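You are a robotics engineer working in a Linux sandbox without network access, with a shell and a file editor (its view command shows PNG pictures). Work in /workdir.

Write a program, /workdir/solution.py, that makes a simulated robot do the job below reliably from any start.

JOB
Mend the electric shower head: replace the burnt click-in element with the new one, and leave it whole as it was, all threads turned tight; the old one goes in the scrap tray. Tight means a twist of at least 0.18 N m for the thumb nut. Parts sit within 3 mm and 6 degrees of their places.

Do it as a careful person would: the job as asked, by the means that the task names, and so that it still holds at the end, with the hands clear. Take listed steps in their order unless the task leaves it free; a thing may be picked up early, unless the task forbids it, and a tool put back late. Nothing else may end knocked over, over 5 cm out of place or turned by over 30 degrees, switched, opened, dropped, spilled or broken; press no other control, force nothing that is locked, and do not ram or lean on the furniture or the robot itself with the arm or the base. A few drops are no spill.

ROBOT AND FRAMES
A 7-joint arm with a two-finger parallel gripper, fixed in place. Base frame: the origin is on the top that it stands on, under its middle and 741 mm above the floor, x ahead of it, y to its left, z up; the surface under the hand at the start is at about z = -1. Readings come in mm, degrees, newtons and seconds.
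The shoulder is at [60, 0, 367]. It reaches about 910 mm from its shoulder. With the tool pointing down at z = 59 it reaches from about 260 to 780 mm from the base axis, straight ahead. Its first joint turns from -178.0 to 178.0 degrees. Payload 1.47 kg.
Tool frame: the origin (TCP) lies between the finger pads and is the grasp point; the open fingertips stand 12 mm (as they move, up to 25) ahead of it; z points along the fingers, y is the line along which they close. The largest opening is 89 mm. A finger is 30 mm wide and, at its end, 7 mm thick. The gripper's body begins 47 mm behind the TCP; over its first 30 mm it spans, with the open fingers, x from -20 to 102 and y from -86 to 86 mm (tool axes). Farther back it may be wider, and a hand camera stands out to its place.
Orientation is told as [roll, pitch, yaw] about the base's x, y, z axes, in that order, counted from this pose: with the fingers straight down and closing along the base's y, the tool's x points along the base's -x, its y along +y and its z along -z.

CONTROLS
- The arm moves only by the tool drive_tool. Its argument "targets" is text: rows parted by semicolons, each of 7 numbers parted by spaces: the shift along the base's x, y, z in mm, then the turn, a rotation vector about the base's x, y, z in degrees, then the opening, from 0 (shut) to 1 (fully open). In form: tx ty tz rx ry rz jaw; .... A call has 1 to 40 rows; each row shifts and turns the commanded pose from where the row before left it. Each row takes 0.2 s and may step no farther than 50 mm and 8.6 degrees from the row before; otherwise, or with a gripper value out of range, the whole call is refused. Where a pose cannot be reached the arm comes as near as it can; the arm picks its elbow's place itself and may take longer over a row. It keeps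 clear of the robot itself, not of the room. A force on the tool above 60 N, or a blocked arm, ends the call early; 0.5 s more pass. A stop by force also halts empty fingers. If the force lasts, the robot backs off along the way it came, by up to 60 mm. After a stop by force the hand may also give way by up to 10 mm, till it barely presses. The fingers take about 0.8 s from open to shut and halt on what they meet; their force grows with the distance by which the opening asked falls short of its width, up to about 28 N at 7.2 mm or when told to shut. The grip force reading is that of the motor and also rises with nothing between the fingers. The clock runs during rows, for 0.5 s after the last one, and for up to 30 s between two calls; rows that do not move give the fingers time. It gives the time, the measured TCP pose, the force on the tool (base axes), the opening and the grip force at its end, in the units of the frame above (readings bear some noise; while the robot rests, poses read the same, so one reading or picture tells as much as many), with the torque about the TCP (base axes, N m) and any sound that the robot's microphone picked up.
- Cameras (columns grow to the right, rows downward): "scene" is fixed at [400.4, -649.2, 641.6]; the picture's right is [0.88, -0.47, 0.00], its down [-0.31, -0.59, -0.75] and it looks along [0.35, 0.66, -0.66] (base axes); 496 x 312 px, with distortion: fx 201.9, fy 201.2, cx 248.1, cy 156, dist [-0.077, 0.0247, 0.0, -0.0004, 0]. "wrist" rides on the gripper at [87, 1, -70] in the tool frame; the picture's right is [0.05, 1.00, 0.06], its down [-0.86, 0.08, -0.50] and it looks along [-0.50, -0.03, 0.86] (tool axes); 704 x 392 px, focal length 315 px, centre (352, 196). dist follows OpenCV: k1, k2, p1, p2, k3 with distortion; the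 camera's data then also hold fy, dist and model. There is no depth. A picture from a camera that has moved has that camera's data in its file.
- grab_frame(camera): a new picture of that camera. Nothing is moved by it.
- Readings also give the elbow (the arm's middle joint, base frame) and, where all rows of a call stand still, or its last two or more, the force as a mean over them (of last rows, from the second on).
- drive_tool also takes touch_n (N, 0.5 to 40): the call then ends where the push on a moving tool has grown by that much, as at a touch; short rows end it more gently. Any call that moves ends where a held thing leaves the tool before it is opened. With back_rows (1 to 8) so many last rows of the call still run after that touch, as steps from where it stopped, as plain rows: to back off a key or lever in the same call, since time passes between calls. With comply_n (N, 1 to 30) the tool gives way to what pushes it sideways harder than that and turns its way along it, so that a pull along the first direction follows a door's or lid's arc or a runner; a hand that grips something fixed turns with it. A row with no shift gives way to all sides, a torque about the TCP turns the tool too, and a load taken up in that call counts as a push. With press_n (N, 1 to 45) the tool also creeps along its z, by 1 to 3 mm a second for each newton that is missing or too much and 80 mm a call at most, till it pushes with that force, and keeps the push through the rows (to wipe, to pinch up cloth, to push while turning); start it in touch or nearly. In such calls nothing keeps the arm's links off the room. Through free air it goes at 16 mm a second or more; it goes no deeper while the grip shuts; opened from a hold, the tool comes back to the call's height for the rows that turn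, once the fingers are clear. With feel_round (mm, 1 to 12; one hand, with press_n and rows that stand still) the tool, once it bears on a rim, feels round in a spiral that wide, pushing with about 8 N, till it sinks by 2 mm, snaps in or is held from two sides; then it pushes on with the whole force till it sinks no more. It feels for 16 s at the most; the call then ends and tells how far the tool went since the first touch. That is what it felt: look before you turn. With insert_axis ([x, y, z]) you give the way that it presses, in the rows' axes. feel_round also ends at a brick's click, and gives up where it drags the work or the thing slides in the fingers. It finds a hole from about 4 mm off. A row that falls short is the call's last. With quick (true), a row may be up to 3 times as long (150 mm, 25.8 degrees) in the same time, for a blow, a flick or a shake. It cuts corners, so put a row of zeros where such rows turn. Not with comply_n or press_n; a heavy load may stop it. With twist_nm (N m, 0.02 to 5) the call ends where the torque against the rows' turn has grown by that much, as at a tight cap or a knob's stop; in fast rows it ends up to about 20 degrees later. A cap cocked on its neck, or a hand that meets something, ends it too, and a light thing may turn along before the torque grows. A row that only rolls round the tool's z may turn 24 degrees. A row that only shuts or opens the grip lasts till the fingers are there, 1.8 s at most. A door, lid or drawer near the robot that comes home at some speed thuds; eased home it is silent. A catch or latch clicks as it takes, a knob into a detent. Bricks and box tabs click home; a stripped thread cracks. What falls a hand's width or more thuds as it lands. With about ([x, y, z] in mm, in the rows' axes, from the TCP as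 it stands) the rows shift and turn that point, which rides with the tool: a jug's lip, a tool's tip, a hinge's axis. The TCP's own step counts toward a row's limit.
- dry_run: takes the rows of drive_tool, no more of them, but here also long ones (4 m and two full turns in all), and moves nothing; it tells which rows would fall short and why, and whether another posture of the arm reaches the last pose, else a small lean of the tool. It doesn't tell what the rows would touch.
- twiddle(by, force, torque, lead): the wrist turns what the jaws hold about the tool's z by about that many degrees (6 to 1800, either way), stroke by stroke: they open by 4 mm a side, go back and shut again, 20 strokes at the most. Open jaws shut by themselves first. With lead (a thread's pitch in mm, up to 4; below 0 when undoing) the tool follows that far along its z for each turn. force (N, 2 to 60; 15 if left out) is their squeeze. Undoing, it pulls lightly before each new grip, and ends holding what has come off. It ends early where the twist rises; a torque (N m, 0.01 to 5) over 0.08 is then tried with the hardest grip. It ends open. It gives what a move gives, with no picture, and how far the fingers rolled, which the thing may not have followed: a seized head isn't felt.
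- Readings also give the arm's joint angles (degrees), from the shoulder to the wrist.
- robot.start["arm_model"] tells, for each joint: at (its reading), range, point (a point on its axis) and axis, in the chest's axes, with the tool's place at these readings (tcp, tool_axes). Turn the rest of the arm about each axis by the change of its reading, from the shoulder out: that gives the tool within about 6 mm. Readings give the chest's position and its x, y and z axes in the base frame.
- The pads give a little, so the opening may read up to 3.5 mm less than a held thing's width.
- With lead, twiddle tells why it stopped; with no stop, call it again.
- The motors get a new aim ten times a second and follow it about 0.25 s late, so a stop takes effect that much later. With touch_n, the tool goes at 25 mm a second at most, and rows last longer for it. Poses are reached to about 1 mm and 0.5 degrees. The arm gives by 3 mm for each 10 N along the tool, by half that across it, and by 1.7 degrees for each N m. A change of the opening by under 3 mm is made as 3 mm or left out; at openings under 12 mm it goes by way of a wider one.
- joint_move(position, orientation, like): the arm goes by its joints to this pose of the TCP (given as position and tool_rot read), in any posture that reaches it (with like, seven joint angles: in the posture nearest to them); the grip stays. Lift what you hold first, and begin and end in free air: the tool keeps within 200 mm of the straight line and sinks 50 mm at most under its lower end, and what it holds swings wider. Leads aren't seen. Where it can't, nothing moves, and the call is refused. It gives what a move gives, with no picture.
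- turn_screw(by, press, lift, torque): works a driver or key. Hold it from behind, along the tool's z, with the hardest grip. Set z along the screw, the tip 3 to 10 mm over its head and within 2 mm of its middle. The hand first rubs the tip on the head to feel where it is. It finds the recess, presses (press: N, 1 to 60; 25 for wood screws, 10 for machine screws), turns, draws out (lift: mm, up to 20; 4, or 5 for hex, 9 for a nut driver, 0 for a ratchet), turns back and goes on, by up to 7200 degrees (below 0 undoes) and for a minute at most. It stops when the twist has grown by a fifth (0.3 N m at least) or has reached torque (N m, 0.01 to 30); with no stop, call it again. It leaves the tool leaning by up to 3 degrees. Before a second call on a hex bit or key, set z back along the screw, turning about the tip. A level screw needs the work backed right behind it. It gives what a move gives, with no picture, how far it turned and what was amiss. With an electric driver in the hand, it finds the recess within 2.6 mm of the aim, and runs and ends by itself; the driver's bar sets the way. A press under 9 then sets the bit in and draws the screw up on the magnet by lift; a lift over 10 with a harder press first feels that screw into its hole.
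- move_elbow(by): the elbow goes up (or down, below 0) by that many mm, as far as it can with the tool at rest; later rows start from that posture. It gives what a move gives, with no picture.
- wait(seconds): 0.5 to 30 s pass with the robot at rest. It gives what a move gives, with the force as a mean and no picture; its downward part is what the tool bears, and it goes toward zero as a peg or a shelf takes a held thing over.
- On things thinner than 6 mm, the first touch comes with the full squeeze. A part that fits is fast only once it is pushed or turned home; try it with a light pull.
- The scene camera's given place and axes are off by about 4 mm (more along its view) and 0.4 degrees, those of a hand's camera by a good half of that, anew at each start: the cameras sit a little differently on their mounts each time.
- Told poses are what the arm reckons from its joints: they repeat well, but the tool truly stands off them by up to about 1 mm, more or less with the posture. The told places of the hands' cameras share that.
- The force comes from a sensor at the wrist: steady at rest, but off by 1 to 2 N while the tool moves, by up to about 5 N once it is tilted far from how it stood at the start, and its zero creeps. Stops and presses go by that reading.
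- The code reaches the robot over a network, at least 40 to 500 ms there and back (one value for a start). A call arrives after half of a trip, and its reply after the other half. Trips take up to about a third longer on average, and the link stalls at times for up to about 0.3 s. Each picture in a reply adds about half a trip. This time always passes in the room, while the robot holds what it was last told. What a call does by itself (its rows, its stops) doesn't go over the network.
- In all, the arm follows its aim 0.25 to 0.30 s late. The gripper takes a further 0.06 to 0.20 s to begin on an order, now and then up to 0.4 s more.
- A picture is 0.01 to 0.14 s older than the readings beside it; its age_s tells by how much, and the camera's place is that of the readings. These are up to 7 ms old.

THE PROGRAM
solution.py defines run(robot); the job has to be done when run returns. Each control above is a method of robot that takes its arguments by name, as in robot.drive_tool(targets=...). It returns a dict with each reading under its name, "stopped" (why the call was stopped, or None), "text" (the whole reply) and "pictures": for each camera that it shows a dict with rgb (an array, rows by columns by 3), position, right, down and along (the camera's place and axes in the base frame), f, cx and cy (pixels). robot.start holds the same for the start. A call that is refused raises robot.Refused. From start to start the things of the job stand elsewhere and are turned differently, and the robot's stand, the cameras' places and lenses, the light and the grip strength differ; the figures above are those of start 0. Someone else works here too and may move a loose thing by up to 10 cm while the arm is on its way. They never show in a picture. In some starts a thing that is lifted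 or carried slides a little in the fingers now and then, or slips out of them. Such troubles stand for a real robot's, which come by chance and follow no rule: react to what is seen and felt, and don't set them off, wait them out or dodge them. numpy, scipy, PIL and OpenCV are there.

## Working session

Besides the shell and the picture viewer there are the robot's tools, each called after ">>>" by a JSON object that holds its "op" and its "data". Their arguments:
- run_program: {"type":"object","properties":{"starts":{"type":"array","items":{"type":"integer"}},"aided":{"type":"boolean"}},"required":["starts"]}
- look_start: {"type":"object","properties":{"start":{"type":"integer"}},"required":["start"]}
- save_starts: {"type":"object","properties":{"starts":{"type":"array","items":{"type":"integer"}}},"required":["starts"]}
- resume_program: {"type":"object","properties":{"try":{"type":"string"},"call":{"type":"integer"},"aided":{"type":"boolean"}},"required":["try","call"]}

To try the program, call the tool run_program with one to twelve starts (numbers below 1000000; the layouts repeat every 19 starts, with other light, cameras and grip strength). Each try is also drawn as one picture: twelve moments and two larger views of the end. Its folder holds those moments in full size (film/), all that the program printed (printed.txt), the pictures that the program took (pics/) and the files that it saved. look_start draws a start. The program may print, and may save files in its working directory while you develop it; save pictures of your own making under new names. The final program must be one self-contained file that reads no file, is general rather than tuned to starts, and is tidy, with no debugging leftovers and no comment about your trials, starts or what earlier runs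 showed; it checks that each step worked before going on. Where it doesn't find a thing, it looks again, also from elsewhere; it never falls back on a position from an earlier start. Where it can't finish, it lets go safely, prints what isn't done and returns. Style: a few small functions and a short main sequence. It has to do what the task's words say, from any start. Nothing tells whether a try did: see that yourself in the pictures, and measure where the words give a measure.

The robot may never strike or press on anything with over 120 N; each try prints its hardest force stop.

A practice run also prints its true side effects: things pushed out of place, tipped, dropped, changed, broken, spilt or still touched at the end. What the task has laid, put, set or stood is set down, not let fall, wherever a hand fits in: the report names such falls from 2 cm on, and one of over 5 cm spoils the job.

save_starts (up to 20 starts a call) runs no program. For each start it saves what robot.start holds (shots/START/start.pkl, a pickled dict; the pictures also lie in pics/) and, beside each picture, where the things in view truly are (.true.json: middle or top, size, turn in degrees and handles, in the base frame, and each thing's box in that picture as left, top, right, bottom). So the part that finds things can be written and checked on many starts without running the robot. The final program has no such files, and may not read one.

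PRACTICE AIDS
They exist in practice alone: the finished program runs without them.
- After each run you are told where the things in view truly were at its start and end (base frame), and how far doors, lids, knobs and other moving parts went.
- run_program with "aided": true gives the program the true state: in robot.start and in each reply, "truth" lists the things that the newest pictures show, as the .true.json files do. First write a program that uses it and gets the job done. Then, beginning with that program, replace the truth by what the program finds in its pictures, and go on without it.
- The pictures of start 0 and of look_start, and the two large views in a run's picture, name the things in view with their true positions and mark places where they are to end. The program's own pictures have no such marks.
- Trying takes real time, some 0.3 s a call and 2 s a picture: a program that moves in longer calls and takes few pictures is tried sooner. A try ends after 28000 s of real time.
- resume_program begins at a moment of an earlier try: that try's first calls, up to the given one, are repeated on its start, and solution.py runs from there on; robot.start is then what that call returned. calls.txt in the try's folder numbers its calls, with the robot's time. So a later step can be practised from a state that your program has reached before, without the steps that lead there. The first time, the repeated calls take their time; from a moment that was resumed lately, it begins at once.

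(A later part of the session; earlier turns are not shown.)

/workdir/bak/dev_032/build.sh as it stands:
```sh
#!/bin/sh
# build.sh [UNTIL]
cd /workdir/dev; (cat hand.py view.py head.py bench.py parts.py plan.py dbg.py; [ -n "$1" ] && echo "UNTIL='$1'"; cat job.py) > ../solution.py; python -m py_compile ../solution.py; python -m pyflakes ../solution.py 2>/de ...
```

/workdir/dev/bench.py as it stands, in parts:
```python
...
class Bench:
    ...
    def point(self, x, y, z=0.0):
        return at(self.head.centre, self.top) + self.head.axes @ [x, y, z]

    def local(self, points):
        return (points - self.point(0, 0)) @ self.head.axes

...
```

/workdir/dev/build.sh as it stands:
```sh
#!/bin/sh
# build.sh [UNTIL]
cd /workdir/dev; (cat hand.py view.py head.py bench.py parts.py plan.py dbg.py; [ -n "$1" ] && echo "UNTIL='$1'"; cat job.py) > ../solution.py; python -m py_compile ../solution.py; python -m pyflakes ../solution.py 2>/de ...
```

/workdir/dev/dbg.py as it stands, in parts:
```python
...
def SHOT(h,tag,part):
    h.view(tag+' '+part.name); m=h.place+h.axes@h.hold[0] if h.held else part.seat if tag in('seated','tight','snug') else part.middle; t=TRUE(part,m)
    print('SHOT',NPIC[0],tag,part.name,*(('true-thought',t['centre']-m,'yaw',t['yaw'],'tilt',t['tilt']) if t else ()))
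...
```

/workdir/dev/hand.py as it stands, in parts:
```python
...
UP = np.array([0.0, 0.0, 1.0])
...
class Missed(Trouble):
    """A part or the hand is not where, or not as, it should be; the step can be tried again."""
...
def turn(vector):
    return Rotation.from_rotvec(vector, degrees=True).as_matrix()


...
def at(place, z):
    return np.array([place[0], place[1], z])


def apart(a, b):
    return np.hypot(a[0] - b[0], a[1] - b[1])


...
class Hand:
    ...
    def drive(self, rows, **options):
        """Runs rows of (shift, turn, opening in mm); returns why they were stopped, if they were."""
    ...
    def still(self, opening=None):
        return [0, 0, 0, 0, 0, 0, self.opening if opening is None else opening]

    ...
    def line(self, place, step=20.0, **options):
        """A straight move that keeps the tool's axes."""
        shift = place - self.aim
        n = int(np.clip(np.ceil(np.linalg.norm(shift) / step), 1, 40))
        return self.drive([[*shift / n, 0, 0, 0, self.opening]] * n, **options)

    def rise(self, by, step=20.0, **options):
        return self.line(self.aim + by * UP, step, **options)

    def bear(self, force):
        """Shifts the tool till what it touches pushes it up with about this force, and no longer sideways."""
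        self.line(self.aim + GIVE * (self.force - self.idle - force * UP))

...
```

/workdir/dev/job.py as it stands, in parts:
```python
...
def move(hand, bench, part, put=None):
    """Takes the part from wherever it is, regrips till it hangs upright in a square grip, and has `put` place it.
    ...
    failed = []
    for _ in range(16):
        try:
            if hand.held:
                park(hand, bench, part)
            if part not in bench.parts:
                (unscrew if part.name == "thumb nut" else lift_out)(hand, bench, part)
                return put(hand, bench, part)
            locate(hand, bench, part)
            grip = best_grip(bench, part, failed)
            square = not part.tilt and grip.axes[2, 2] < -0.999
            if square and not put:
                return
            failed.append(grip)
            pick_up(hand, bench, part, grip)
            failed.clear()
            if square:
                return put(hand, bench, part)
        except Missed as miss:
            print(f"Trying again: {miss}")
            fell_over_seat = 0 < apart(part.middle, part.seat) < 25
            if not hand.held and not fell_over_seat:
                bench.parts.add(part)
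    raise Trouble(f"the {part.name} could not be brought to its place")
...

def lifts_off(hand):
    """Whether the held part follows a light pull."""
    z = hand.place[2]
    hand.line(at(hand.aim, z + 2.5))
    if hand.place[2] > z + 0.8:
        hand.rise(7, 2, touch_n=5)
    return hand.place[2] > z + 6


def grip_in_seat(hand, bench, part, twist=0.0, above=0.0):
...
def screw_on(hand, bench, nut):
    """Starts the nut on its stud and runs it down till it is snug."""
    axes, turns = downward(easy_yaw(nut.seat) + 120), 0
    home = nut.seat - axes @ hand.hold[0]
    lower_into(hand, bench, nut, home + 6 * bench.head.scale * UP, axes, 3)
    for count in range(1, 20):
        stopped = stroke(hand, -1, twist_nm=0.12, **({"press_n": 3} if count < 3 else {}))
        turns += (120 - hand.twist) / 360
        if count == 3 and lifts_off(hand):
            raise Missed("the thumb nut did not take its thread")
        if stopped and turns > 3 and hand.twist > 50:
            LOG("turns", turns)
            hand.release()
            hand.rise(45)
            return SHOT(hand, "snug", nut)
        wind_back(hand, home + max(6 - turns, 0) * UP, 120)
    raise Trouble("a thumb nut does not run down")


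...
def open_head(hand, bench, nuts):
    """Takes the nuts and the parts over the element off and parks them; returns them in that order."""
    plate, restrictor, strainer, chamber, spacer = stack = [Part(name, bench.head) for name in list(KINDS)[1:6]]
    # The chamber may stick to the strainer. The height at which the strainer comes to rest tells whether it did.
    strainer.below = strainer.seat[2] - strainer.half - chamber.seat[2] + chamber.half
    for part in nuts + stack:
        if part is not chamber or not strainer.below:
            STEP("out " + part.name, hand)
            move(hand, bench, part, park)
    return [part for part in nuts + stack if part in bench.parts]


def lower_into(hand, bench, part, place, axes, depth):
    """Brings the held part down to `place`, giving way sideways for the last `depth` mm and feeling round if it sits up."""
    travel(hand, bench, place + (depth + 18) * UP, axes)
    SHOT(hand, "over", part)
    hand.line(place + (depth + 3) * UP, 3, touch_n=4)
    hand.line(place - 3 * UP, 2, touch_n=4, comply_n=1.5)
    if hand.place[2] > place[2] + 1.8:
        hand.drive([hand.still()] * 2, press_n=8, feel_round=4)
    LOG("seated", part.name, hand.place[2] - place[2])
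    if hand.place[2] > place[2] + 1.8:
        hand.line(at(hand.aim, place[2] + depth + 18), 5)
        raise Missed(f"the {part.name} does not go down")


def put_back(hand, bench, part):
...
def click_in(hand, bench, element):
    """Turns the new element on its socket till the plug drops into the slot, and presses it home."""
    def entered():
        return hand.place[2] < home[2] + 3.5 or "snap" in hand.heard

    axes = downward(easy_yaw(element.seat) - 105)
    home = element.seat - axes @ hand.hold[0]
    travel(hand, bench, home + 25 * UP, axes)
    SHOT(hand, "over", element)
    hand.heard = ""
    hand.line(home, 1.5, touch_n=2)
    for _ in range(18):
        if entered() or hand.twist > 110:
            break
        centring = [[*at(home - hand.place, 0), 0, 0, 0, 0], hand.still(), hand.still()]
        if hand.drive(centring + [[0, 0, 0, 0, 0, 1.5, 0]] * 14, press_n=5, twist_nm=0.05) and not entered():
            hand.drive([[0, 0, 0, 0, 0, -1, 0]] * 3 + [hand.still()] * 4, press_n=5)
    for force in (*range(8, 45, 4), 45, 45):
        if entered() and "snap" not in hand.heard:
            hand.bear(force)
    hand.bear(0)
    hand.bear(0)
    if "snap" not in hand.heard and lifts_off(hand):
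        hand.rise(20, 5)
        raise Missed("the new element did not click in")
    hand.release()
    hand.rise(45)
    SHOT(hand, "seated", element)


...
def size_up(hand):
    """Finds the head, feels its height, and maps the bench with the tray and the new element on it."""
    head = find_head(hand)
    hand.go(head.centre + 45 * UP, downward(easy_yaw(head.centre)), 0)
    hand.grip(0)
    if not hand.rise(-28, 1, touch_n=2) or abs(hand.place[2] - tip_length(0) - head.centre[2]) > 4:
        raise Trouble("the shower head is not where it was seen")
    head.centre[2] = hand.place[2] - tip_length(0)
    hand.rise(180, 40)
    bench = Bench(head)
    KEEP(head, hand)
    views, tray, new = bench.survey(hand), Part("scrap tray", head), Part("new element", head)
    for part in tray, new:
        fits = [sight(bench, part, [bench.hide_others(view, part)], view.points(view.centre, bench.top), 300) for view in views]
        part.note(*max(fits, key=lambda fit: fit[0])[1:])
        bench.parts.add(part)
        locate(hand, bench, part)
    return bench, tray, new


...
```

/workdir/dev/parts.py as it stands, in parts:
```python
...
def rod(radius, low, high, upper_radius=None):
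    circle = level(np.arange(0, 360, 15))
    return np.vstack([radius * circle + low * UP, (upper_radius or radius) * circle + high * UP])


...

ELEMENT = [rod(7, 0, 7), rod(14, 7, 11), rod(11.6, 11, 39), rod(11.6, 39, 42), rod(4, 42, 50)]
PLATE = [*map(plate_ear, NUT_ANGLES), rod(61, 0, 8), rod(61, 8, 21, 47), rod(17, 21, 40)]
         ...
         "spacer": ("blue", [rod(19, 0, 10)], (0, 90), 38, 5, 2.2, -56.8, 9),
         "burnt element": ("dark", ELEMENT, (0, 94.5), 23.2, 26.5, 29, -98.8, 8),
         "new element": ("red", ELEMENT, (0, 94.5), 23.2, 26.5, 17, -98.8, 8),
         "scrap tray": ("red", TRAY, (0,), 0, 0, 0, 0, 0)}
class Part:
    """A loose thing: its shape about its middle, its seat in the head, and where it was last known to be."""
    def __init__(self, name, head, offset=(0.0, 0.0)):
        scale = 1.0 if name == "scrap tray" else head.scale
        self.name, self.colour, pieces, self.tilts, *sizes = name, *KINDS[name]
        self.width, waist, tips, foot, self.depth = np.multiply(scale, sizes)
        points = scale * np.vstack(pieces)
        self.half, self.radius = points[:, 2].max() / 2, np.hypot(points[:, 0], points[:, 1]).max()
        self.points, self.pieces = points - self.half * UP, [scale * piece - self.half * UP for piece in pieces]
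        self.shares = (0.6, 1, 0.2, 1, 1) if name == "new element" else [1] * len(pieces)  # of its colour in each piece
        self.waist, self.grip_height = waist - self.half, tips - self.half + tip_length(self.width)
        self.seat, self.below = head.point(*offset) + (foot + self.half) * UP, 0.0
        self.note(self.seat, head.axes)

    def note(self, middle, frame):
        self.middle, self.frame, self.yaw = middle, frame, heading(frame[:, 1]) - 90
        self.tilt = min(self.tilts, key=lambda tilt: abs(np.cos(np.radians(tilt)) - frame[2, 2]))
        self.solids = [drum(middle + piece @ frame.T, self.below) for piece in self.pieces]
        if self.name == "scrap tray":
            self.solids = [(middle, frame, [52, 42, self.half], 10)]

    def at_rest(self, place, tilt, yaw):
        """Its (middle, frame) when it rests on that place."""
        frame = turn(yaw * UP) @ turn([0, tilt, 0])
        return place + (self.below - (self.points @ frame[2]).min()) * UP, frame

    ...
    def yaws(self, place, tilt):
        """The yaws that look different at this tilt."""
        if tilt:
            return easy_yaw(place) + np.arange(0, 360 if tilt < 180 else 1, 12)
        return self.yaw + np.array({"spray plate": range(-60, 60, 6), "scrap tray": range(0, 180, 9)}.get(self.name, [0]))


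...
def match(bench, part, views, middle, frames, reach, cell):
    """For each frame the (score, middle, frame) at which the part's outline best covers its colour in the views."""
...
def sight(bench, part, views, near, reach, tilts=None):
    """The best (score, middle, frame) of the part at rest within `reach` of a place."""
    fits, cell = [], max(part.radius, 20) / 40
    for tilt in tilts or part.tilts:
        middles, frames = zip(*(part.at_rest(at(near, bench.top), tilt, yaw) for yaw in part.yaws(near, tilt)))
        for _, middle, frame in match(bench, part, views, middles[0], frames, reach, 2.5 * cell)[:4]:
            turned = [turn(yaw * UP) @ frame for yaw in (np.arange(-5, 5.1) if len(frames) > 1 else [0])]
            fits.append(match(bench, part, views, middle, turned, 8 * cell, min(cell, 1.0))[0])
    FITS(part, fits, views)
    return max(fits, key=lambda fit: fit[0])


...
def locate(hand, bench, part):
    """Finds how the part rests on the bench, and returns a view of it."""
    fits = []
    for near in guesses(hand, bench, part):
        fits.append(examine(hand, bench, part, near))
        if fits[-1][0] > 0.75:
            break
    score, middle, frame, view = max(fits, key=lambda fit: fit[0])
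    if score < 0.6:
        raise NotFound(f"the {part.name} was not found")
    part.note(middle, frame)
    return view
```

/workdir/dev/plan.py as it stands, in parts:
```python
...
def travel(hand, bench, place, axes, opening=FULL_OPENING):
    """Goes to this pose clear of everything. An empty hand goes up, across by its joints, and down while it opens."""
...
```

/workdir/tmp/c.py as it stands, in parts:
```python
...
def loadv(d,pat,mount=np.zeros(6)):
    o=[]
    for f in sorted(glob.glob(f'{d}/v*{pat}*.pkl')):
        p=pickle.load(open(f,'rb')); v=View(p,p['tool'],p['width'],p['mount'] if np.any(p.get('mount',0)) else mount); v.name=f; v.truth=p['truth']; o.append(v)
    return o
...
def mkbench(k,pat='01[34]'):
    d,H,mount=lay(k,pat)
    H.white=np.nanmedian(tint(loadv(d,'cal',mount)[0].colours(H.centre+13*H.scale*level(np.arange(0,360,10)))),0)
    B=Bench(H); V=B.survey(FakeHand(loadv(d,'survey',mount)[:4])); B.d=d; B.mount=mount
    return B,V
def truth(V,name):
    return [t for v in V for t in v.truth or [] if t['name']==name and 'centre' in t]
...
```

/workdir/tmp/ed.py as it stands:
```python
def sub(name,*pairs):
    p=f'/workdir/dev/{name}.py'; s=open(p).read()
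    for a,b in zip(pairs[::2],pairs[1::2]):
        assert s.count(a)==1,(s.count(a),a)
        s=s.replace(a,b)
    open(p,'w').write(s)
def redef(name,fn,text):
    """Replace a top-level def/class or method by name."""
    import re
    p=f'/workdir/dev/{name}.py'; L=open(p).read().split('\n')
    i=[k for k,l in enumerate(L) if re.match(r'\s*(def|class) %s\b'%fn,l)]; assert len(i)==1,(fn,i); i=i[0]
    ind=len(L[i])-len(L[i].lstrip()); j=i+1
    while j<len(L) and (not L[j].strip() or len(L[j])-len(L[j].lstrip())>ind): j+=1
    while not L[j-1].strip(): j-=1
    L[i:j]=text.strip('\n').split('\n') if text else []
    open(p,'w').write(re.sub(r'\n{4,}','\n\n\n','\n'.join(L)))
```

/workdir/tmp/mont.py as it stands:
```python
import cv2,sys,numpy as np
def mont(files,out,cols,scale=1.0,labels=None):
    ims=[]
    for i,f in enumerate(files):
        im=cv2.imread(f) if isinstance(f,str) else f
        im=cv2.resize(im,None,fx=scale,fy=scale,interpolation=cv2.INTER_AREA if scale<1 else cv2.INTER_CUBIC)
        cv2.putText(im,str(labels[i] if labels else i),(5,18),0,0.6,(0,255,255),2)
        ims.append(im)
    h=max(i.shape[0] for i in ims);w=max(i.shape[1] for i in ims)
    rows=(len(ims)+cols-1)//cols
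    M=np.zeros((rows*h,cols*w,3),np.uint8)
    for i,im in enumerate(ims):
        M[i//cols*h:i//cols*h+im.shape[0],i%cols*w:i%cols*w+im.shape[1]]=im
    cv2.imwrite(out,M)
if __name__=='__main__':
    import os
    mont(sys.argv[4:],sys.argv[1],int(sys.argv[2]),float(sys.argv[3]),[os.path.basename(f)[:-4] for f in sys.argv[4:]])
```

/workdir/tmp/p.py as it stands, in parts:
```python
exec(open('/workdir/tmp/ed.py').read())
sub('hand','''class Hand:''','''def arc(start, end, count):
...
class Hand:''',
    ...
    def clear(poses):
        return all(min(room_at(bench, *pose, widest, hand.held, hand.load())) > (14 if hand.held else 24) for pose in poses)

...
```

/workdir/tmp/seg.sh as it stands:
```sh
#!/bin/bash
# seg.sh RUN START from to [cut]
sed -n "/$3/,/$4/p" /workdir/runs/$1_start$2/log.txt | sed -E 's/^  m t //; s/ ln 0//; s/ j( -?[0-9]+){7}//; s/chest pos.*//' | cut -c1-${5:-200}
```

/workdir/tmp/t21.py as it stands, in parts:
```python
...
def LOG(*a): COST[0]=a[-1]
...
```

```bash
cd /workdir && python - <<'E'
import glob,re
for f in sorted(glob.glob('runs/0[0-9][0-9]_start*/log.txt')):
    L=open(f).read().split('\n')
    sn=[i for i,l in enumerate(L) if l.rstrip().endswith('snap') and l.startswith('  m t')]
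    if not sn: continue
    def F(l):
        m=re.search(r' F (\S+) (\S+) (\S+) Tz (\S+)',l); return [float(x) for x in m.groups()] if m else None
    i=[i for i,l in enumerate(L) if l.startswith('STEP scrap')]
    pull=min([F(l)[2] for l in L[i[0]:i[0]+16] if F(l)]) if i else None
    print(f[5:-8],'pull',pull,[ (F(L[k-1]),F(L[k]), 'press' in L[k]) for k in sn][-1], [l for l in L if l.startswith('HEAD')][:1][0][-19:-13] if any(l.startswith('HEAD') for l in L) else '')
E
grep -l -i "snap" runs/*/printed.txt 2>/dev/null | head; tmp/seg.sh 038 15 "SHOT.*over new" "snap" 120 | sed 's/press=5,twist=0.05/pt/';  tmp/seg.sh 038 29 "SHOT.*over new" "snap" 120 | sed 's/press=5,twist=0.05/pt/' | tail -14
```

```text
032_start0 pull -6.2 ([-5.7, -3.6, 14.9, -0.04], [-8.6, -5.5, 19.2, -0.04], True)  1.007
032_start11 pull -13.3 ([-14.1, -3.0, 37.5, -0.1], [-16.2, -3.2, 43.1, -0.12], True)  0.996
032_start3 pull -12.4 ([-5.4, 14.0, 37.5, -0.08], [-7.3, 18.3, 44.6, -0.04], True)  1.072
032_start5 pull -5.1 ([0.7, 0.7, 0.1, 0.01], [-3.3, -0.3, 8.2, 0.0], True)  1.005
037_start1 pull -0.4 ([-0.6, -0.3, 0.0, -0.01], [-2.2, -1.6, 5.3, 0.13], True)  1.056
037_start12 pull -14.7 ([-3.7, -3.5, 14.7, -0.03], [-5.2, -4.5, 17.8, -0.03], False)  1.006
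037_start5 pull -7.0 ([-3.5, 0.4, 9.9, -0.02], [-4.1, -0.4, 12.2, -0.01], False)  1.004
038_start15 pull -18.9 ([-7.9, -1.8, 39.8, -0.05], [-7.5, -2.9, 41.6, -0.04], False) 9 1.08
038_start21 pull -19.1 ([-7.6, -4.2, 42.8, -0.05], [-5.4, -3.6, 40.0, -0.01], False)  1.115
038_start26 pull -8.3 ([-6.7, -2.5, 36.7, -0.03], [-5.3, -2.2, 37.0, -0.02], False)  1.098
038_start28 pull -0.4 ([1.4, -0.3, 1.4, 0.0], [0.6, -0.5, 2.7, 0.02], False)  0.993
038_start29 pull -19.5 ([-9.5, -2.8, 39.2, -0.06], [-8.2, -3.2, 40.1, -0.04], False) 3 1.07
038_start32 pull -11.4 ([-4.6, -3.8, 12.9, -0.03], [-4.7, -4.1, 14.5, -0.01], False)  1.041
038_start8 pull -18.1 ([-4.8, 0.7, 17.9, -0.04], [-5.0, 0.0, 20.1, -0.04], False)  1.117
SHOT 36 over new element true-thought [ 0.2   0.63 -0.77] yaw 9.0 tilt 0
659.3 n 17 touch=2 p 505.3 113.1 77.2 d 0.1 -0.4 0.0 tw -105 F 0.2 -0.2 -0.2 Tz -0.01 w 24.8 TOUCH 15 
661.1 n 17 pt p 505.4 113.3 77.1 d 0.0 0.0 0.0 tw -105 F 0.2 -0.1 0.1 Tz -0.01 w 24.8 TWIST 4: 
663.3 n 7 press=5 p 505.7 113.3 72.7 d 0.0 0.0 1.3 tw -108 F -2.6 -1.3 7.1 Tz 0.01 w 24.8  
664.3 n 1  p 505.7 113.3 72.7 d 0.2 0.1 2.3 tw -108 F -2.7 -1.2 7.2 Tz 0.01 w 24.8  
665.4 n 1  p 505.7 113.3 72.7 d 0.6 0.3 3.8 tw -108 F -4.6 -0.2 11.6 Tz 0.0 w 24.8  
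666.4 n 1  p 505.6 113.3 72.6 d 1.1 0.3 4.9 tw -108 F -3.9 -1.0 13.6 Tz 0.0 w 24.8  
667.4 n 1  p 505.7 113.3 72.6 d 1.7 0.4 6.9 tw -108 F -5.9 -1.4 17.9 Tz -0.02 w 24.8  
668.5 n 1  p 505.6 113.2 72.6 d 2.3 0.5 8.7 tw -108 F -6.1 -0.8 21.3 Tz -0.02 w 24.8  
669.5 n 1  p 505.5 113.3 72.6 d 3.0 0.7 10.8 tw -108 F -5.9 -1.5 25.0 Tz -0.02 w 24.8  
670.5 n 1  p 505.5 113.3 72.5 d 3.8 0.9 12.8 tw -108 F -7.8 -2.3 29.5 Tz -0.04 w 24.8  
671.5 n 1  p 505.4 113.3 72.5 d 4.7 1.2 14.8 tw -108 F -7.7 -1.8 32.8 Tz -0.03 w 24.8  
672.5 n 1  p 505.3 113.3 72.4 d 5.6 1.4 16.9 tw -108 ln 1 F -7.9 -2.5 36.5 Tz -0.04 w 24.8  
673.5 n 1  p 505.2 113.3 72.4 d 6.5 1.8 19.2 tw -108 ln 1 F -7.9 -1.8 39.8 Tz -0.05 w 24.8  
674.5 n 1  p 505.0 113.2 71.3 d 7.4 1.9 19.7 tw -108 ln 1 F -7.5 -2.9 41.6 Tz -0.04 w 24.8  snap
644.2 n 17 pt p 576.0 127.9 86.6 d 0.0 0.0 1.5 tw -21 F -0.2 0.0 4.9 Tz 0.0 w 24.8  
649.0 n 17 pt p 576.2 127.2 86.4 d 0.0 0.0 1.5 tw -0 F 0.3 -0.3 5.1 Tz -0.02 w 24.8  
653.1 n 17 pt p 575.8 126.7 80.0 d 0.0 0.0 0.0 tw 19 F 0.5 0.1 0.6 Tz 0.01 w 24.8 TWIST 17 
654.0 n 1  p 576.2 126.7 79.9 d 0.3 -0.1 2.3 tw 19 F -0.9 -0.6 4.1 Tz 0.0 w 24.8  
654.8 n 1  p 576.6 126.6 79.8 d 0.9 -0.1 4.8 tw 19 F -4.4 -1.7 11.1 Tz -0.03 w 24.8  
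655.7 n 1  p 576.5 126.6 79.8 d 1.3 0.1 6.4 tw 19 F -3.3 -1.3 11.9 Tz -0.03 w 24.8  
656.6 n 1  p 576.5 126.6 79.7 d 1.8 0.2 8.9 tw 19 F -6.3 -2.3 18.2 Tz -0.05 w 24.8  
657.4 n 1  p 576.5 126.6 79.7 d 2.6 0.5 10.8 tw 19 F -7.1 -2.0 21.6 Tz -0.05 w 24.8  
658.3 n 1  p 576.4 126.6 79.7 d 3.4 0.7 12.9 tw 19 F -6.5 -1.9 24.1 Tz -0.05 w 24.8  
659.1 n 1  p 576.4 126.6 79.7 d 4.2 0.9 15.4 tw 19 F -8.4 -2.6 28.5 Tz -0.06 w 24.8  
660.0 n 1  p 576.3 126.6 79.6 d 5.2 1.2 17.8 tw 19 F -9.1 -3.0 33.2 Tz -0.07 w 24.8  
660.8 n 1  p 576.3 126.7 79.5 d 6.4 1.6 19.9 tw 19 ln 1 F -8.8 -3.2 35.9 Tz -0.08 w 24.8  
661.7 n 1  p 576.3 126.8 79.3 d 7.6 2.1 22.3 tw 19 ln 1 F -9.5 -2.8 39.2 Tz -0.06 w 24.8  
662.5 n 1  p 575.9 126.5 78.4 d 8.4 2.1 23.3 tw 19 ln 1 F -8.2 -3.2 40.1 Tz -0.04 w 24.8  snap
```

```bash
cd /workdir && python - <<'E'
import glob,re
for f in sorted(glob.glob('runs/03[278]_start*/log.txt')):
    L=open(f).read().split('\n')
    def F(l):
        m=re.search(r' p \S+ \S+ (\S+) .* F (\S+) (\S+) (\S+) Tz (\S+) w (\S+)',l); return [float(x) for x in m.groups()] if m else None
    i=[i for i,l in enumerate(L) if l.startswith('STEP scrap')]
    if not i: continue
    R=[F(l) for l in L[i[0]:i[0]+24] if F(l)]
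    R=[r for r in R if r[5]<30][:11]
    k=max([j for j,r in enumerate(R) if r[3]<-3] or [0])
    print(f[5:-8],'w',R[0][5],' '.join('%.1f/%.0f'%(r[0]-R[0][0],r[3]) for r in R[1:k+3]))
E
tmp/seg.sh 038 26 "SHOT.*over new" "snap" 120 | sed 's/press=5,twist=0.05/pt/' | tail -13; grep -h "gripper_force\|grip force" runs/038_start26/calls.txt | head -2; ls runs/038_start26 | grep -v pkl
```

```text
032_start0 w 22.4 0.0/-6 5.5/1 125.3/-0
032_start11 w 23.1 0.0/-8 0.0/-13 7.8/0 115.6/-0
032_start12 w 23.3 0.0/-6 0.0/-14 7.1/-0 115.1/-0
032_start3 w 24.5 0.0/-7 0.0/-12 7.6/-0 127.6/-0
032_start5 w 23.1 0.0/-5 4.7/0 124.7/0
032_start6 w 24.0 0.0/-5 0.1/-13 0.1/-18 9.9/-0 130.3/-0
037_start1 w 24.4 3.4/0 8.0/-0
037_start12 w 23.3 0.0/-7 0.0/-15 0.0/-14 9.0/0 20.0/-1
037_start15 w 24.8 0.1/-10 0.1/-12 0.1/-15 0.1/-19 11.9/-1 20.8/-1
037_start5 w 23.1 0.0/-7 5.4/0 19.6/-0
037_start6 w 24.0 0.0/-7 0.0/-12 0.0/-16 0.0/-21 10.8/0 20.1/-0
038_start15 w 24.8 0.0/-8 0.0/-11 0.0/-18 0.0/-19 11.9/-1 20.9/-1
038_start21 w 25.9 0.0/-7 0.0/-12 0.0/-18 0.0/-19 10.6/-0 21.4/-0
038_start23 w 25.3 0.0/-9 0.0/-11 0.0/-18 0.0/-19 11.6/-0 21.0/-0
038_start26 w 24.8 0.0/-5 0.0/-8 8.6/1 20.2/1
038_start28 w 22.6 3.0/0 7.9/-0
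038_start29 w 24.5 0.0/-7 0.0/-12 0.1/-16 0.1/-20 10.9/-0 19.5/-0
038_start32 w 23.9 0.0/-6 0.0/-11 7.4/-0 20.2/-0
038_start8 w 26.0 0.0/-7 0.0/-15 0.0/-16 0.0/-18 10.8/0 21.0/0
611.3 n 17 pt p 594.1 192.7 83.6 d 0.0 0.0 1.6 tw 42 F 0.6 0.3 5.2 Tz -0.01 w 24.4  
614.9 n 17 pt p 593.9 193.2 77.1 d 0.0 0.0 0.0 tw 57 F 0.7 0.2 1.0 Tz 0.0 w 24.4 TWIST 15 
615.8 n 1  p 594.6 193.5 76.9 d 0.6 0.3 2.5 tw 57 F -0.3 -0.2 4.5 Tz -0.01 w 24.4  
616.6 n 1  p 594.6 193.5 76.8 d 0.7 0.3 5.3 tw 57 F -2.9 -1.1 10.7 Tz -0.03 w 24.4  
617.5 n 1  p 594.7 193.6 76.8 d 1.2 0.5 7.5 tw 57 F -5.1 -1.6 14.7 Tz -0.04 w 24.4  
618.3 n 1  p 594.6 193.7 76.8 d 1.8 0.8 9.7 tw 57 F -5.5 -1.7 17.6 Tz -0.05 w 24.4  
619.2 n 1  p 594.6 193.7 76.7 d 2.5 1.0 12.1 tw 57 F -6.7 -3.1 21.4 Tz -0.06 w 24.4  
620.0 n 1  p 594.6 193.7 76.7 d 3.4 1.4 14.7 tw 57 F -8.0 -3.5 26.4 Tz -0.07 w 24.4  
620.9 n 1  p 594.5 193.7 76.7 d 4.4 1.8 17.0 tw 57 F -8.2 -3.3 29.1 Tz -0.07 w 24.4  
621.7 n 1  p 594.4 193.7 76.6 d 5.4 2.3 19.6 tw 57 F -9.0 -4.2 33.6 Tz -0.08 w 24.4  
622.5 n 1  p 594.3 193.7 76.5 d 6.5 2.8 22.1 tw 57 ln 1 F -6.9 -3.2 35.4 Tz -0.07 w 24.4  
623.4 n 1  p 594.2 193.9 73.9 d 7.3 3.4 22.7 tw 57 ln 1 F -6.7 -2.5 36.7 Tz -0.03 w 24.4  
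624.3 n 1  p 594.1 193.7 71.2 d 8.1 3.5 23.2 tw 57 ln 1 F -5.3 -2.2 37.0 Tz -0.02 w 24.4  snap
calls.txt
film
film.png
log.txt
pics
printed.txt
solution.py
```

```bash
cd /workdir
python - <<'E'
exec(open('/workdir/tmp/ed.py').read())
sub('parts','ELEMENT = [rod(7, 0, 7),','ELEMENT = [rod(8, 0, 7) * [0.4, 1, 1],',
'("dark", ELEMENT, (0, 94.5),','("dark", ELEMENT, (0, 94.5, 32),','("red", ELEMENT, (0, 94.5),','("red", ELEMENT, (0, 94.5, 32),',
'''        self.seat, self.below = head.point(*offset) + (foot + self.half) * UP, 0.0
''','''        self.seat = head.point(*offset) + (foot + self.half) * UP
        self.stuck, self.below = None, 0.0  # a part that sticks under it, and how far down that reaches
''',
'''    for tilt in tilts or part.tilts:
        middles, frames = zip(*(part.at_rest(at(near, bench.top), tilt, yaw) for yaw in part.yaws(near, tilt)))
''','''    for tilt, sunk in product(tilts or part.tilts, {0, part.below}):
        middles, frames = zip(*(part.at_rest(at(near, bench.top - sunk), tilt, yaw) for yaw in part.yaws(near, tilt)))
''','''    part.note(middle, frame)
    return view''','''    if middle[2] < bench.top + part.below:
        part.below = 0.0
    part.note(middle, frame)
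    return view''')
redef('job','lifts_off','''def lifts_off(hand):
    """Whether the held part follows a light pull."""
    free = hand.place[2] + 6
    for _ in range(8):
        hand.bear(-8)
        if hand.place[2] > free or hand.force[2] < hand.idle[2] - 4:
            break
    return hand.place[2] > free
''')
sub('job','''            locate(hand, bench, part)
            grip = best_grip''','''            locate(hand, bench, part)
            if part.stuck and not part.below:
                fallen, part.stuck = part.stuck, None
                fallen.note(part.middle, part.frame)
                bench.parts.add(fallen)
                move(hand, bench, fallen, put)
                continue
            grip = best_grip''',
'''            move(hand, bench, part, park)
    return [part''','''            move(hand, bench, part, park)
    if strainer.below:
        strainer.stuck = chamber
    return [part''',
'(*range(8, 45, 4), 45, 45)','(*range(8, 49, 4), 50, 50, 50, 50)',
'if "snap" not in hand.heard and lifts_off(hand):\n        hand.rise(20, 5)','if "snap" not in hand.heard and (not entered() or lifts_off(hand)):\n        hand.rise(25, 5)',
'home + 6 * bench.head.scale * UP, axes, 3)','home + 7 * bench.head.scale * UP, axes, 3)')
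redef('job','lower_into','''def lower_into(hand, bench, part, place, axes, depth):
    """Brings the held part to bear at `place`, giving way sideways for the last `depth` mm and feeling round if it sits up."""
    slack = min(depth / 2, 3.2)
    travel(hand, bench, place + (depth + 18) * UP, axes)
    SHOT(hand, "over", part)
    hand.line(place + (depth + 3) * UP, 3, touch_n=4)
    hand.line(place - 6 * UP, 2, touch_n=4, comply_n=1.5)
    if hand.place[2] > place[2] + slack:
        hand.drive([hand.still()] * 2, press_n=8, feel_round=4)
    LOG("seated", part.name, hand.place[2] - place[2])
    if not -3.5 < hand.place[2] - place[2] < slack:
        hand.line(at(hand.aim, place[2] + depth + 18), 5)
        raise Missed(f"the {part.name} does not sit right")
''')
E
dev/build.sh; cat tmp/c.py; cat tmp/t21.py | head -50
```

```text
1388 ../solution.py
import sys,json,glob,pickle,os,time,warnings
warnings.simplefilter('ignore')
sys.path.insert(0,'/workdir/tmp')
from mont import mont
for m in ('hand','view','head','bench','parts','plan'):
    if os.path.exists(f'/workdir/dev/{m}.py'): exec(compile(open(f'/workdir/dev/{m}.py').read(),f'/workdir/dev/{m}.py','exec'))
LOG=print; FITS=lambda *a: None
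np.set_printoptions(suppress=True,precision=2,linewidth=170)
def loadv(d,pat,mount=np.zeros(6)):
    o=[]
    for f in sorted(glob.glob(f'{d}/v*{pat}*.pkl')):
        p=pickle.load(open(f,'rb')); v=View(p,p['tool'],p['width'],p['mount'] if np.any(p.get('mount',0)) else mount); v.name=f; v.truth=p['truth']; o.append(v)
    return o
def rundir(n): return glob.glob(f'/workdir/runs/{n:03d}_*')[0]
def tobgr(log): return (np.exp(np.nan_to_num(log))-12).clip(0,255).astype(np.uint8)[:,:,::-1].copy()
def lay(k,pat='01[34]'):
    d=sorted(glob.glob(f'/workdir/runs/{pat}_start{k}'))[-1]
    c,yaw,s,mount=pickle.load(open(d+'/head.pkl','rb'))[:4]
    return d,Head(c,yaw,s),mount
class FakeHand:
    def __init__(s,V): s.V=list(V)
    def go(s,*a): pass
    def overhead(s,*a): return (0,0)
    def view(s,t): s.V=s.V[1:]+s.V[:1]; return s.V[-1]
def mkbench(k,pat='01[34]'):
    d,H,mount=lay(k,pat)
    H.white=np.nanmedian(tint(loadv(d,'cal',mount)[0].colours(H.centre+13*H.scale*level(np.arange(0,360,10)))),0)
    B=Bench(H); V=B.survey(FakeHand(loadv(d,'survey',mount)[:4])); B.d=d; B.mount=mount
    return B,V
def truth(V,name):
    return [t for v in V for t in v.truth or [] if t['name']==name and 'centre' in t]
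def overlay(im,v,part,m,f,col=(255,255,0)):
    for pc in part.pieces:
        cv2.polylines(im,[cv2.convexHull((v.pixels(m+pc@f.T)*16).astype(np.int32))],True,col,1,cv2.LINE_AA,4)
exec(open('/workdir/tmp/c.py').read())
R=pickle.load(open('/workdir/tmp/poses.pkl','rb')); COST=[0]
def LOG(*a): COST[0]=a[-1]
class FH:
    take=Hand.take; pose_for=Hand.pose_for
def grab(h,B,p,g):
    h.place,h.axes,h.width=g.place,g.axes,g.width; h.take(p); B.parts.discard(p)
def drop(h,B,p,rests=None):
    pl,ax=best_drop(h,B,rests or rests_for(B,p)); p.note(pl+ax@h.hold[0],ax@h.hold[1]); B.parts.add(p); h.place,h.axes=pl,ax
def stand(h,B,p):
    o=''
    for i in range(8):
        g=best_grip(B,p)
        if not p.tilt and g.axes[2,2]<-.999: return o+'sq%.1f'%COST[0]
        q=to_polar(g.place,g.axes); o+='[%.0f g%.1f ln%.0f'%(p.tilt,COST[0],np.degrees(np.arcsin(g.axes[2,0]))); grab(h,B,p,g); drop(h,B,p); o+=' d%.1f]'%COST[0]
    return o+'LOOP'
def sq(p,tw=0): return Grip(p.seat+p.grip_height*UP,downward(easy_yaw(p.seat)+tw),p.width,p.width+16,UP)
def setup(k):
    B,V=mkbench(k); H=B.head; E=Part('new element',H); T=Part('scrap tray',H)
    E.note(*R[k][0][1:]); T.note(*R[k][1][1:]); B.parts={T,E}
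    return B,H,E,T
if __name__=='__main__':
  ims=[]
  for k in map(int,sys.argv[1:]):
    t0=time.time(); B,H,E,T=setup(k); h=FH(); print(k,end=' ')
    try:
        print(stand(h,B,E),end=' | ')
        P=[Part('thumb nut',H,NUT_RADIUS*level(a)[:2]) for a in NUT_ANGLES]+[Part(n,H) for n in list(KINDS)[1:6]]
        for p in P: grab(h,B,p,sq(p)); drop(h,B,p); print('%.1f'%COST[0],end=' ')
        O=Part('burnt element',H); grab(h,B,O,sq(O)); floor=at(T.middle,B.top+3)
        drop(h,B,O,[(np.hypot(x, y) / 15, O.at_rest(floor + T.frame @ [x, y, 0], 0, yaw)) for x, y, yaw in product((0, -24, 24), (0, -16, 16), range(0, 360, 15))])
        print('| tray %.1f off %.0f tw %.0f |'%(COST[0],apart(O.middle,T.middle),to_polar(h.place,h.axes)[3]),end=' ')
        im=np.dstack([np.minimum(B.room,10)*20]*3).astype(np.uint8); im[B.clearance(B.grid+3*UP)<1]=(0,0,255); im[B.clearance(B.grid+15*UP)<1]=(0,200,0); ims.append(im[20:-20,20:-40].transpose(1,0,2)[::-1].copy())
        for p in [E]+P[::-1]: print(stand(h,B,p),end=' '); B.parts.remove(p)
    except Trouble as e: print('TROUBLE',e,end=' ')
    print('%.0fs'%(time.time()-t0),flush=True)
  while len(ims)%5: ims.append(ims[0]*0)
  cv2.imwrite('/workdir/tmp/m%s.png'%sys.argv[1],np.vstack([np.hstack(ims[i:i+5]) for i in range(0,len(ims),5)]))
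```

```bash
cd /workdir && cat > tmp/t26.py <<'E'
exec(open('/workdir/tmp/c.py').read())
LOG=lambda *a:None
D={}
def FITS(part,fits,views):
    D.clear()
    for s,m,f in fits: t=round(np.degrees(np.arccos(np.clip(f[2,2],-1,1)))); D[t]=max(D.get(t,0),round(float(s),2))
run=sys.argv[1]
for k in map(int,sys.argv[2:]):
    B,V=mkbench(k,run); E=Part('new element',B.head); prev=None
    for v in loadv(B.d,'look_new')[:13]:
        t=truth([v],'new element')
        if not t: continue
        t=t[0]; c=np.array(t['centre'])
        s,m,f=sight(B,E,[v],c,14); o=f"{k} {v.name.split('/')[-1][:4]} true {t['tilt']} one {D} e{apart(m,c):.1f}"
        if prev and int(prev.name.split('/')[-1][1:4])+1==int(v.name.split('/')[-1][1:4]):
            s,m,f=sight(B,E,[prev,v],c,14); o+=f" two {D} e{apart(m,c):.1f}"
        prev=v; print(o)
E
python tmp/t26.py 038 23 8 > tmp/o1.txt & python tmp/t26.py 038 15 21 28 > tmp/o2.txt; wait; cat tmp/o1.txt tmp/o2.txt
```

```text
23 v014 true 94 one {0: 0.49, 94: 0.84, 32: 0.81} e0.6
23 v015 true 94 one {0: 0.49, 94: 0.84, 32: 0.82} e0.2 two {0: 0.49, 94: 0.84, 32: 0.81} e0.2
23 v018 true 94 one {0: 0.71, 94: 0.74, 32: 0.65} e0.5
23 v019 true 94 one {0: 0.31, 94: 0.79, 32: 0.59} e1.8 two {0: 0.41, 94: 0.76, 32: 0.48} e0.8
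23 v022 true 32 one {0: 0.85, 94: 0.62, 32: 0.94} e0.7
23 v023 true 32 one {0: 0.73, 94: 0.66, 32: 0.85} e1.3 two {0: 0.7, 94: 0.57, 32: 0.87} e0.5
23 v025 true 32 one {0: 0.84, 94: 0.65, 32: 0.93} e0.5
23 v026 true 32 one {0: 0.81, 94: 0.64, 32: 0.96} e1.3 two {0: 0.77, 94: 0.55, 32: 0.94} e0.5
23 v038 true 32 one {0: 0.85, 94: 0.63, 32: 0.94} e0.0
23 v040 true 32 one {0: 0.84, 94: 0.65, 32: 0.93} e0.5
23 v042 true 32 one {0: 0.84, 94: 0.64, 32: 0.93} e0.0
23 v044 true 32 one {0: 0.83, 94: 0.65, 32: 0.93} e0.7
23 v045 true 32 one {0: 0.8, 94: 0.66, 32: 0.96} e0.7 two {0: 0.77, 94: 0.58, 32: 0.94} e0.5
8 v014 true 94 one {0: 0.64, 94: 0.75, 32: 0.68} e0.9
8 v015 true 94 one {0: 0.25, 94: 0.77, 32: 0.63} e0.0 two {0: 0.35, 94: 0.75, 32: 0.54} e0.7
8 v016 true 94 one {0: 0.66, 94: 0.75, 32: 0.68} e0.9 two {0: 0.36, 94: 0.75, 32: 0.54} e0.7
8 v017 true 94 one {0: 0.25, 94: 0.76, 32: 0.62} e0.7 two {0: 0.36, 94: 0.75, 32: 0.53} e0.5
8 v020 true 94 one {0: 0.69, 94: 0.75, 32: 0.66} e0.5
8 v021 true 94 one {0: 0.41, 94: 0.75, 32: 0.68} e0.7 two {0: 0.4, 94: 0.75, 32: 0.52} e0.7
8 v024 true 95 one {0: 0.71, 94: 0.75, 32: 0.68} e1.3
8 v025 true 95 one {0: 0.64, 94: 0.75, 32: 0.7} e1.1 two {0: 0.65, 94: 0.75, 32: 0.68} e0.9
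8 v026 true 95 one {0: 0.39, 94: 0.78, 32: 0.69} e0.7 two {0: 0.36, 94: 0.77, 32: 0.5} e0.9
8 v029 true 95 one {0: 0.67, 94: 0.73, 32: 0.67} e0.8
8 v030 true 95 one {0: 0.24, 94: 0.81, 32: 0.69} e0.0 two {0: 0.4, 94: 0.78, 32: 0.48} e0.0
8 v033 true 0 one {0: 0.96, 94: 0.62, 32: 0.9} e0.0
8 v045 true 0 one {0: 0.96, 94: 0.63, 32: 0.9} e0.0
15 v014 true 94 one {0: 0.52, 94: 0.85, 32: 0.63} e0.5
15 v015 true 94 one {0: 0.52, 94: 0.85, 32: 0.63} e0.5 two {0: 0.52, 94: 0.85, 32: 0.63} e0.5
15 v018 true 94 one {0: 0.4, 94: 0.8, 32: 0.56} e0.7
15 v021 true 0 one {0: 0.97, 94: 0.68, 32: 0.9} e0.0
15 v034 true 0 one {0: 0.98, 94: 0.59, 32: 0.84} e0.5
21 v014 true 94 one {0: 0.58, 94: 0.89, 32: 0.64} e1.3
21 v015 true 94 one {0: 0.59, 94: 0.89, 32: 0.64} e1.2 two {0: 0.59, 94: 0.89, 32: 0.64} e1.2
21 v018 true 94 one {0: 0.39, 94: 0.82, 32: 0.63} e0.5
21 v021 true 0 one {0: 0.97, 94: 0.64, 32: 0.9} e0.8
21 v034 true 0 one {0: 0.97, 94: 0.64, 32: 0.9} e1.2
28 v014 true 94 one {0: 0.43, 94: 0.85, 32: 0.55} e1.5
28 v015 true 94 one {0: 0.41, 94: 0.84, 32: 0.53} e1.3 two {0: 0.42, 94: 0.85, 32: 0.54} e1.3
28 v018 true 94 one {0: 0.42, 94: 0.78, 32: 0.5} e0.7
28 v019 true 94 one {0: 0.46, 94: 0.93, 32: 0.62} e0.5 two {0: 0.37, 94: 0.88, 32: 0.48} e0.5
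28 v022 true 0 one {0: 0.97, 94: 0.63, 32: 0.97} e1.1
28 v033 true 0 one {0: 0.97, 94: 0.63, 32: 0.97} e10.0
```

```bash
cd /workdir && cat > tmp/t27.py <<'E'
exec(open('/workdir/tmp/c.py').read())
LOG=lambda *a:None
cases=[]
for run,ks in (('038',(8,15,21,23,26,28,29,32)),('037',(1,5,6,12)),('031',(0,2,3,4,7,9,10,11,13,14,16,17,18))):
  for k in ks:
    try: B,V=mkbench(k,run)
    except Exception as e: continue
    n={}
    for v in loadv(B.d,'look_new',B.mount):
        t=truth([v],'new element')
        if t and t[0]['centre'][2]<35:
            key=round(t[0]['tilt']/30); n[key]=n.get(key,0)+1
            if n[key] in(1,3,4): cases.append((B,v,t[0]))
print(len(cases))
for sh in eval(sys.argv[1]):
    R={0:[],32:[],94.5:[]}
    for B,v,t in cases:
        E=Part('new element',B.head); E.shares=sh; c=np.array(t['centre'])
        tl=min(E.tilts,key=lambda a:abs(a-t['tilt']))
        F={a:sight(B,E,[v],c,14,[a]) for a in E.tilts}
        s,m,f=F[tl]; flip=match(B,E,[v],m,[turn(180*UP)@f],10,1.0)[0][0] if tl else 0
        R[tl].append((s,s-max(x[0] for a,x in F.items() if a!=tl),s-flip,apart(m,c)))
    print(sh)
    for a,r in R.items():
        r=np.array(r); print('  ',a,len(r),'score',np.percentile(r[:,0],[0,10,50]),'margin',np.percentile(r[:,1],[0,10,50]),'flip',np.percentile(r[:,2],[0,50]),'err',np.percentile(r[:,3],[50,100]),flush=True)
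E
export OMP_NUM_THREADS=1; python tmp/t27.py "[(.6,1,.2,1,1),(.3,1,.3,1,1),(.6,1,.5,1,1)]" > tmp/o1.txt & python tmp/t27.py "[(.6,1,.35,1,1),(.3,1,.4,1,1),(.1,1,.3,1,1)]" > tmp/o2.txt; wait; cat tmp/o1.txt tmp/o2.txt
```

```text
77
(0.6, 1, 0.2, 1, 1)
   0 24 score [0.   0.94 0.96] margin [-0.02 -0.    0.07] flip [0.   0.96] err [ 0.83 25.1 ]
   32 3 score [0.93 0.93 0.94] margin [0.09 0.09 0.09] flip [0.22 0.22] err [0.71 1.35]
   94.5 50 score [0.74 0.76 0.82] margin [0.03 0.08 0.18] flip [0.04 0.12] err [0.73 1.75]
(0.3, 1, 0.3, 1, 1)
   0 24 score [0.   0.94 0.96] margin [-0.03 -0.01  0.06] flip [0.   0.96] err [ 0.83 25.1 ]
   32 3 score [0.93 0.93 0.93] margin [0.09 0.09 0.1 ] flip [0.21 0.21] err [0.71 1.35]
   94.5 50 score [0.76 0.79 0.81] margin [-0.    0.09  0.2 ] flip [0.05 0.13] err [0.73 1.77]
(0.6, 1, 0.5, 1, 1)
   0 24 score [0.   0.92 0.95] margin [-0.05 -0.03  0.04] flip [0.   0.95] err [ 0.83 25.1 ]
   32 3 score [0.91 0.92 0.92] margin [0.08 0.09 0.09] flip [0.18 0.18] err [0.71 1.35]
   94.5 50 score [0.71 0.76 0.8 ] margin [-0.    0.1   0.17] flip [0.03 0.09] err [0.75 1.75]
77
(0.6, 1, 0.35, 1, 1)
   0 24 score [0.   0.94 0.96] margin [-0.03 -0.01  0.06] flip [0.   0.96] err [ 0.83 25.1 ]
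   32 3 score [0.93 0.93 0.93] margin [0.09 0.09 0.1 ] flip [0.2 0.2] err [0.71 1.35]
   94.5 50 score [0.76 0.79 0.81] margin [0.02 0.1  0.18] flip [0.04 0.11] err [0.75 1.75]
(0.3, 1, 0.4, 1, 1)
   0 24 score [0.   0.93 0.96] margin [-0.04 -0.02  0.05] flip [0.   0.96] err [ 0.83 25.1 ]
   32 3 score [0.92 0.93 0.93] margin [0.09 0.09 0.1 ] flip [0.2 0.2] err [0.71 1.35]
   94.5 50 score [0.74 0.78 0.81] margin [-0.01  0.09  0.19] flip [0.03 0.11] err [0.73 1.77]
(0.1, 1, 0.3, 1, 1)
   0 24 score [0.   0.94 0.96] margin [-0.03 -0.01  0.06] flip [0.   0.96] err [ 0.83 25.1 ]
   32 3 score [0.93 0.93 0.93] margin [0.09 0.09 0.1 ] flip [0.21 0.21] err [0.71 1.35]
   94.5 50 score [0.73 0.78 0.8 ] margin [-0.04  0.08  0.19] flip [0.02 0.13] err [0.71 1.77]
```

```bash
cd /workdir && python - <<'E'
exec(open('/workdir/tmp/ed.py').read())
sub('parts','(0.6, 1, 0.2, 1, 1)','(0.5, 1, 0.3, 1, 1)')
sub('job','''        part.note(*max(fits, key=lambda fit: fit[0])[1:])
''','''        _, middle, frame = max(fits, key=lambda fit: fit[0])
        part.note(at(middle, bench.top), frame)
''')
E
cat > tmp/t28.py <<'E'
import sys; sys.argv=['x','[]']
exec(open('/workdir/tmp/t27.py').read())
for B,v,t in cases:
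    if t['tilt']<10:
        E=Part('new element',B.head); c=np.array(t['centre'])
        n=int(v.name.split('/')[-1][1:4]); nx=loadv(B.d,'%03d_hover'%(n+1),B.mount)+loadv(B.d,'%03d_look_new'%(n+1),B.mount)+loadv(B.d,'%03d_parked_new'%(n-1),B.mount)
        f=lambda V:[round(float(sight(B,E,V,c,14,[a])[0]),2) for a in (0,32)]
        print(v.name[14:35],c,B.local(c)[:2].round(),f([v]),f([v,nx[0]]) if nx else '')
E
python tmp/t28.py
```

```text
77
038_start8/v033_look_ [ 551. -207.   21.] [170. -59.] [0.96, 0.92] [0.97, 0.8]
038_start8/v049_look_ [ 531. -219.   21.] [160. -80.] [0.96, 0.91] [0.93, 0.81]
038_start8/v050_look_ [ 531. -219.   21.] [160. -80.] [0.91, 0.88] [0.92, 0.81]
038_start15/v021_look [ 448. -172.   19.] [ -79. -280.] [0.97, 0.9] [0.97, 0.82]
038_start21/v021_look [380.  33.  20.] [ -81. -230.] [0.96, 0.9] [0.94, 0.83]
038_start26/v022_look [663.  -8.  24.] [  70. -200.] [0.95, 0.92] [0.84, 0.73]
038_start28/v022_look [643. -38.  23.] [ 139. -100.] [0.96, 0.97] [0.97, 0.83]
038_start29/v023_look [469. -85.  27.] [ -90. -220.] [0.96, 0.86] [0.93, 0.81]
038_start32/v024_look [646. 230.  23.] [ 100. -171.] [0.95, 0.95] [0.95, 0.84]
037_start1/v025_look_ [398. 103.  18.] [ -99. -171.] [0.97, 0.9] [0.97, 0.85]
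037_start5/v022_look_ [ 638. -148.   16.] [ 139. -103.] [0.96, 0.86] [0.93, 0.79]
037_start5/v036_look_ [ 638. -148.   16.] [ 139. -103.] [0.96, 0.85] [0.95, 0.88]
037_start5/v040_look_ [ 641. -146.   16.] [ 142. -100.] [0.96, 0.85] [0.95, 0.88]
037_start6/v021_look_ [ 524. -311.   23.] [ 150. -170.] [0.95, 0.89] [0.96, 0.8]
037_start6/v037_look_ [ 522. -252.   23.] [ 119. -120.] [0.94, 0.97] [0.94, 0.91]
037_start6/v041_look_ [ 523. -253.   23.] [ 120. -120.] [0.95, 0.97] [0.94, 0.92]
037_start12/v021_look [533. 125.  16.] [ 121. -130.] [0.97, 0.91] [0.94, 0.8]
031_start0/v024_look_ [ 536. -108.   25.] [   4. -331.] [0.95, 0.88] [0.92, 0.79]
031_start3/v024_look_ [ -78. -272.   18.] [-139. -290.] [0.0, 0.0] [0.0, 0.0]
031_start9/v024_look_ [ 329. -178.   23.] [-141. -300.] [0.97, 0.86] [0.94, 0.8]
031_start11/v021_look [ 402. -245.   23.] [  50. -330.] [0.97, 0.86] [0.93, 0.79]
031_start13/v024_look [290. 430.  23.] [-201.  106.] [0.96, 0.87] [0.9, 0.74]
031_start17/v024_look [352. -74.  25.] [-188. -271.] [0.94, 0.89] [0.92, 0.8]
031_start18/v021_look [ 343. -170.   23.] [-180. -284.] [0.98, 0.89] [0.93, 0.78]
```

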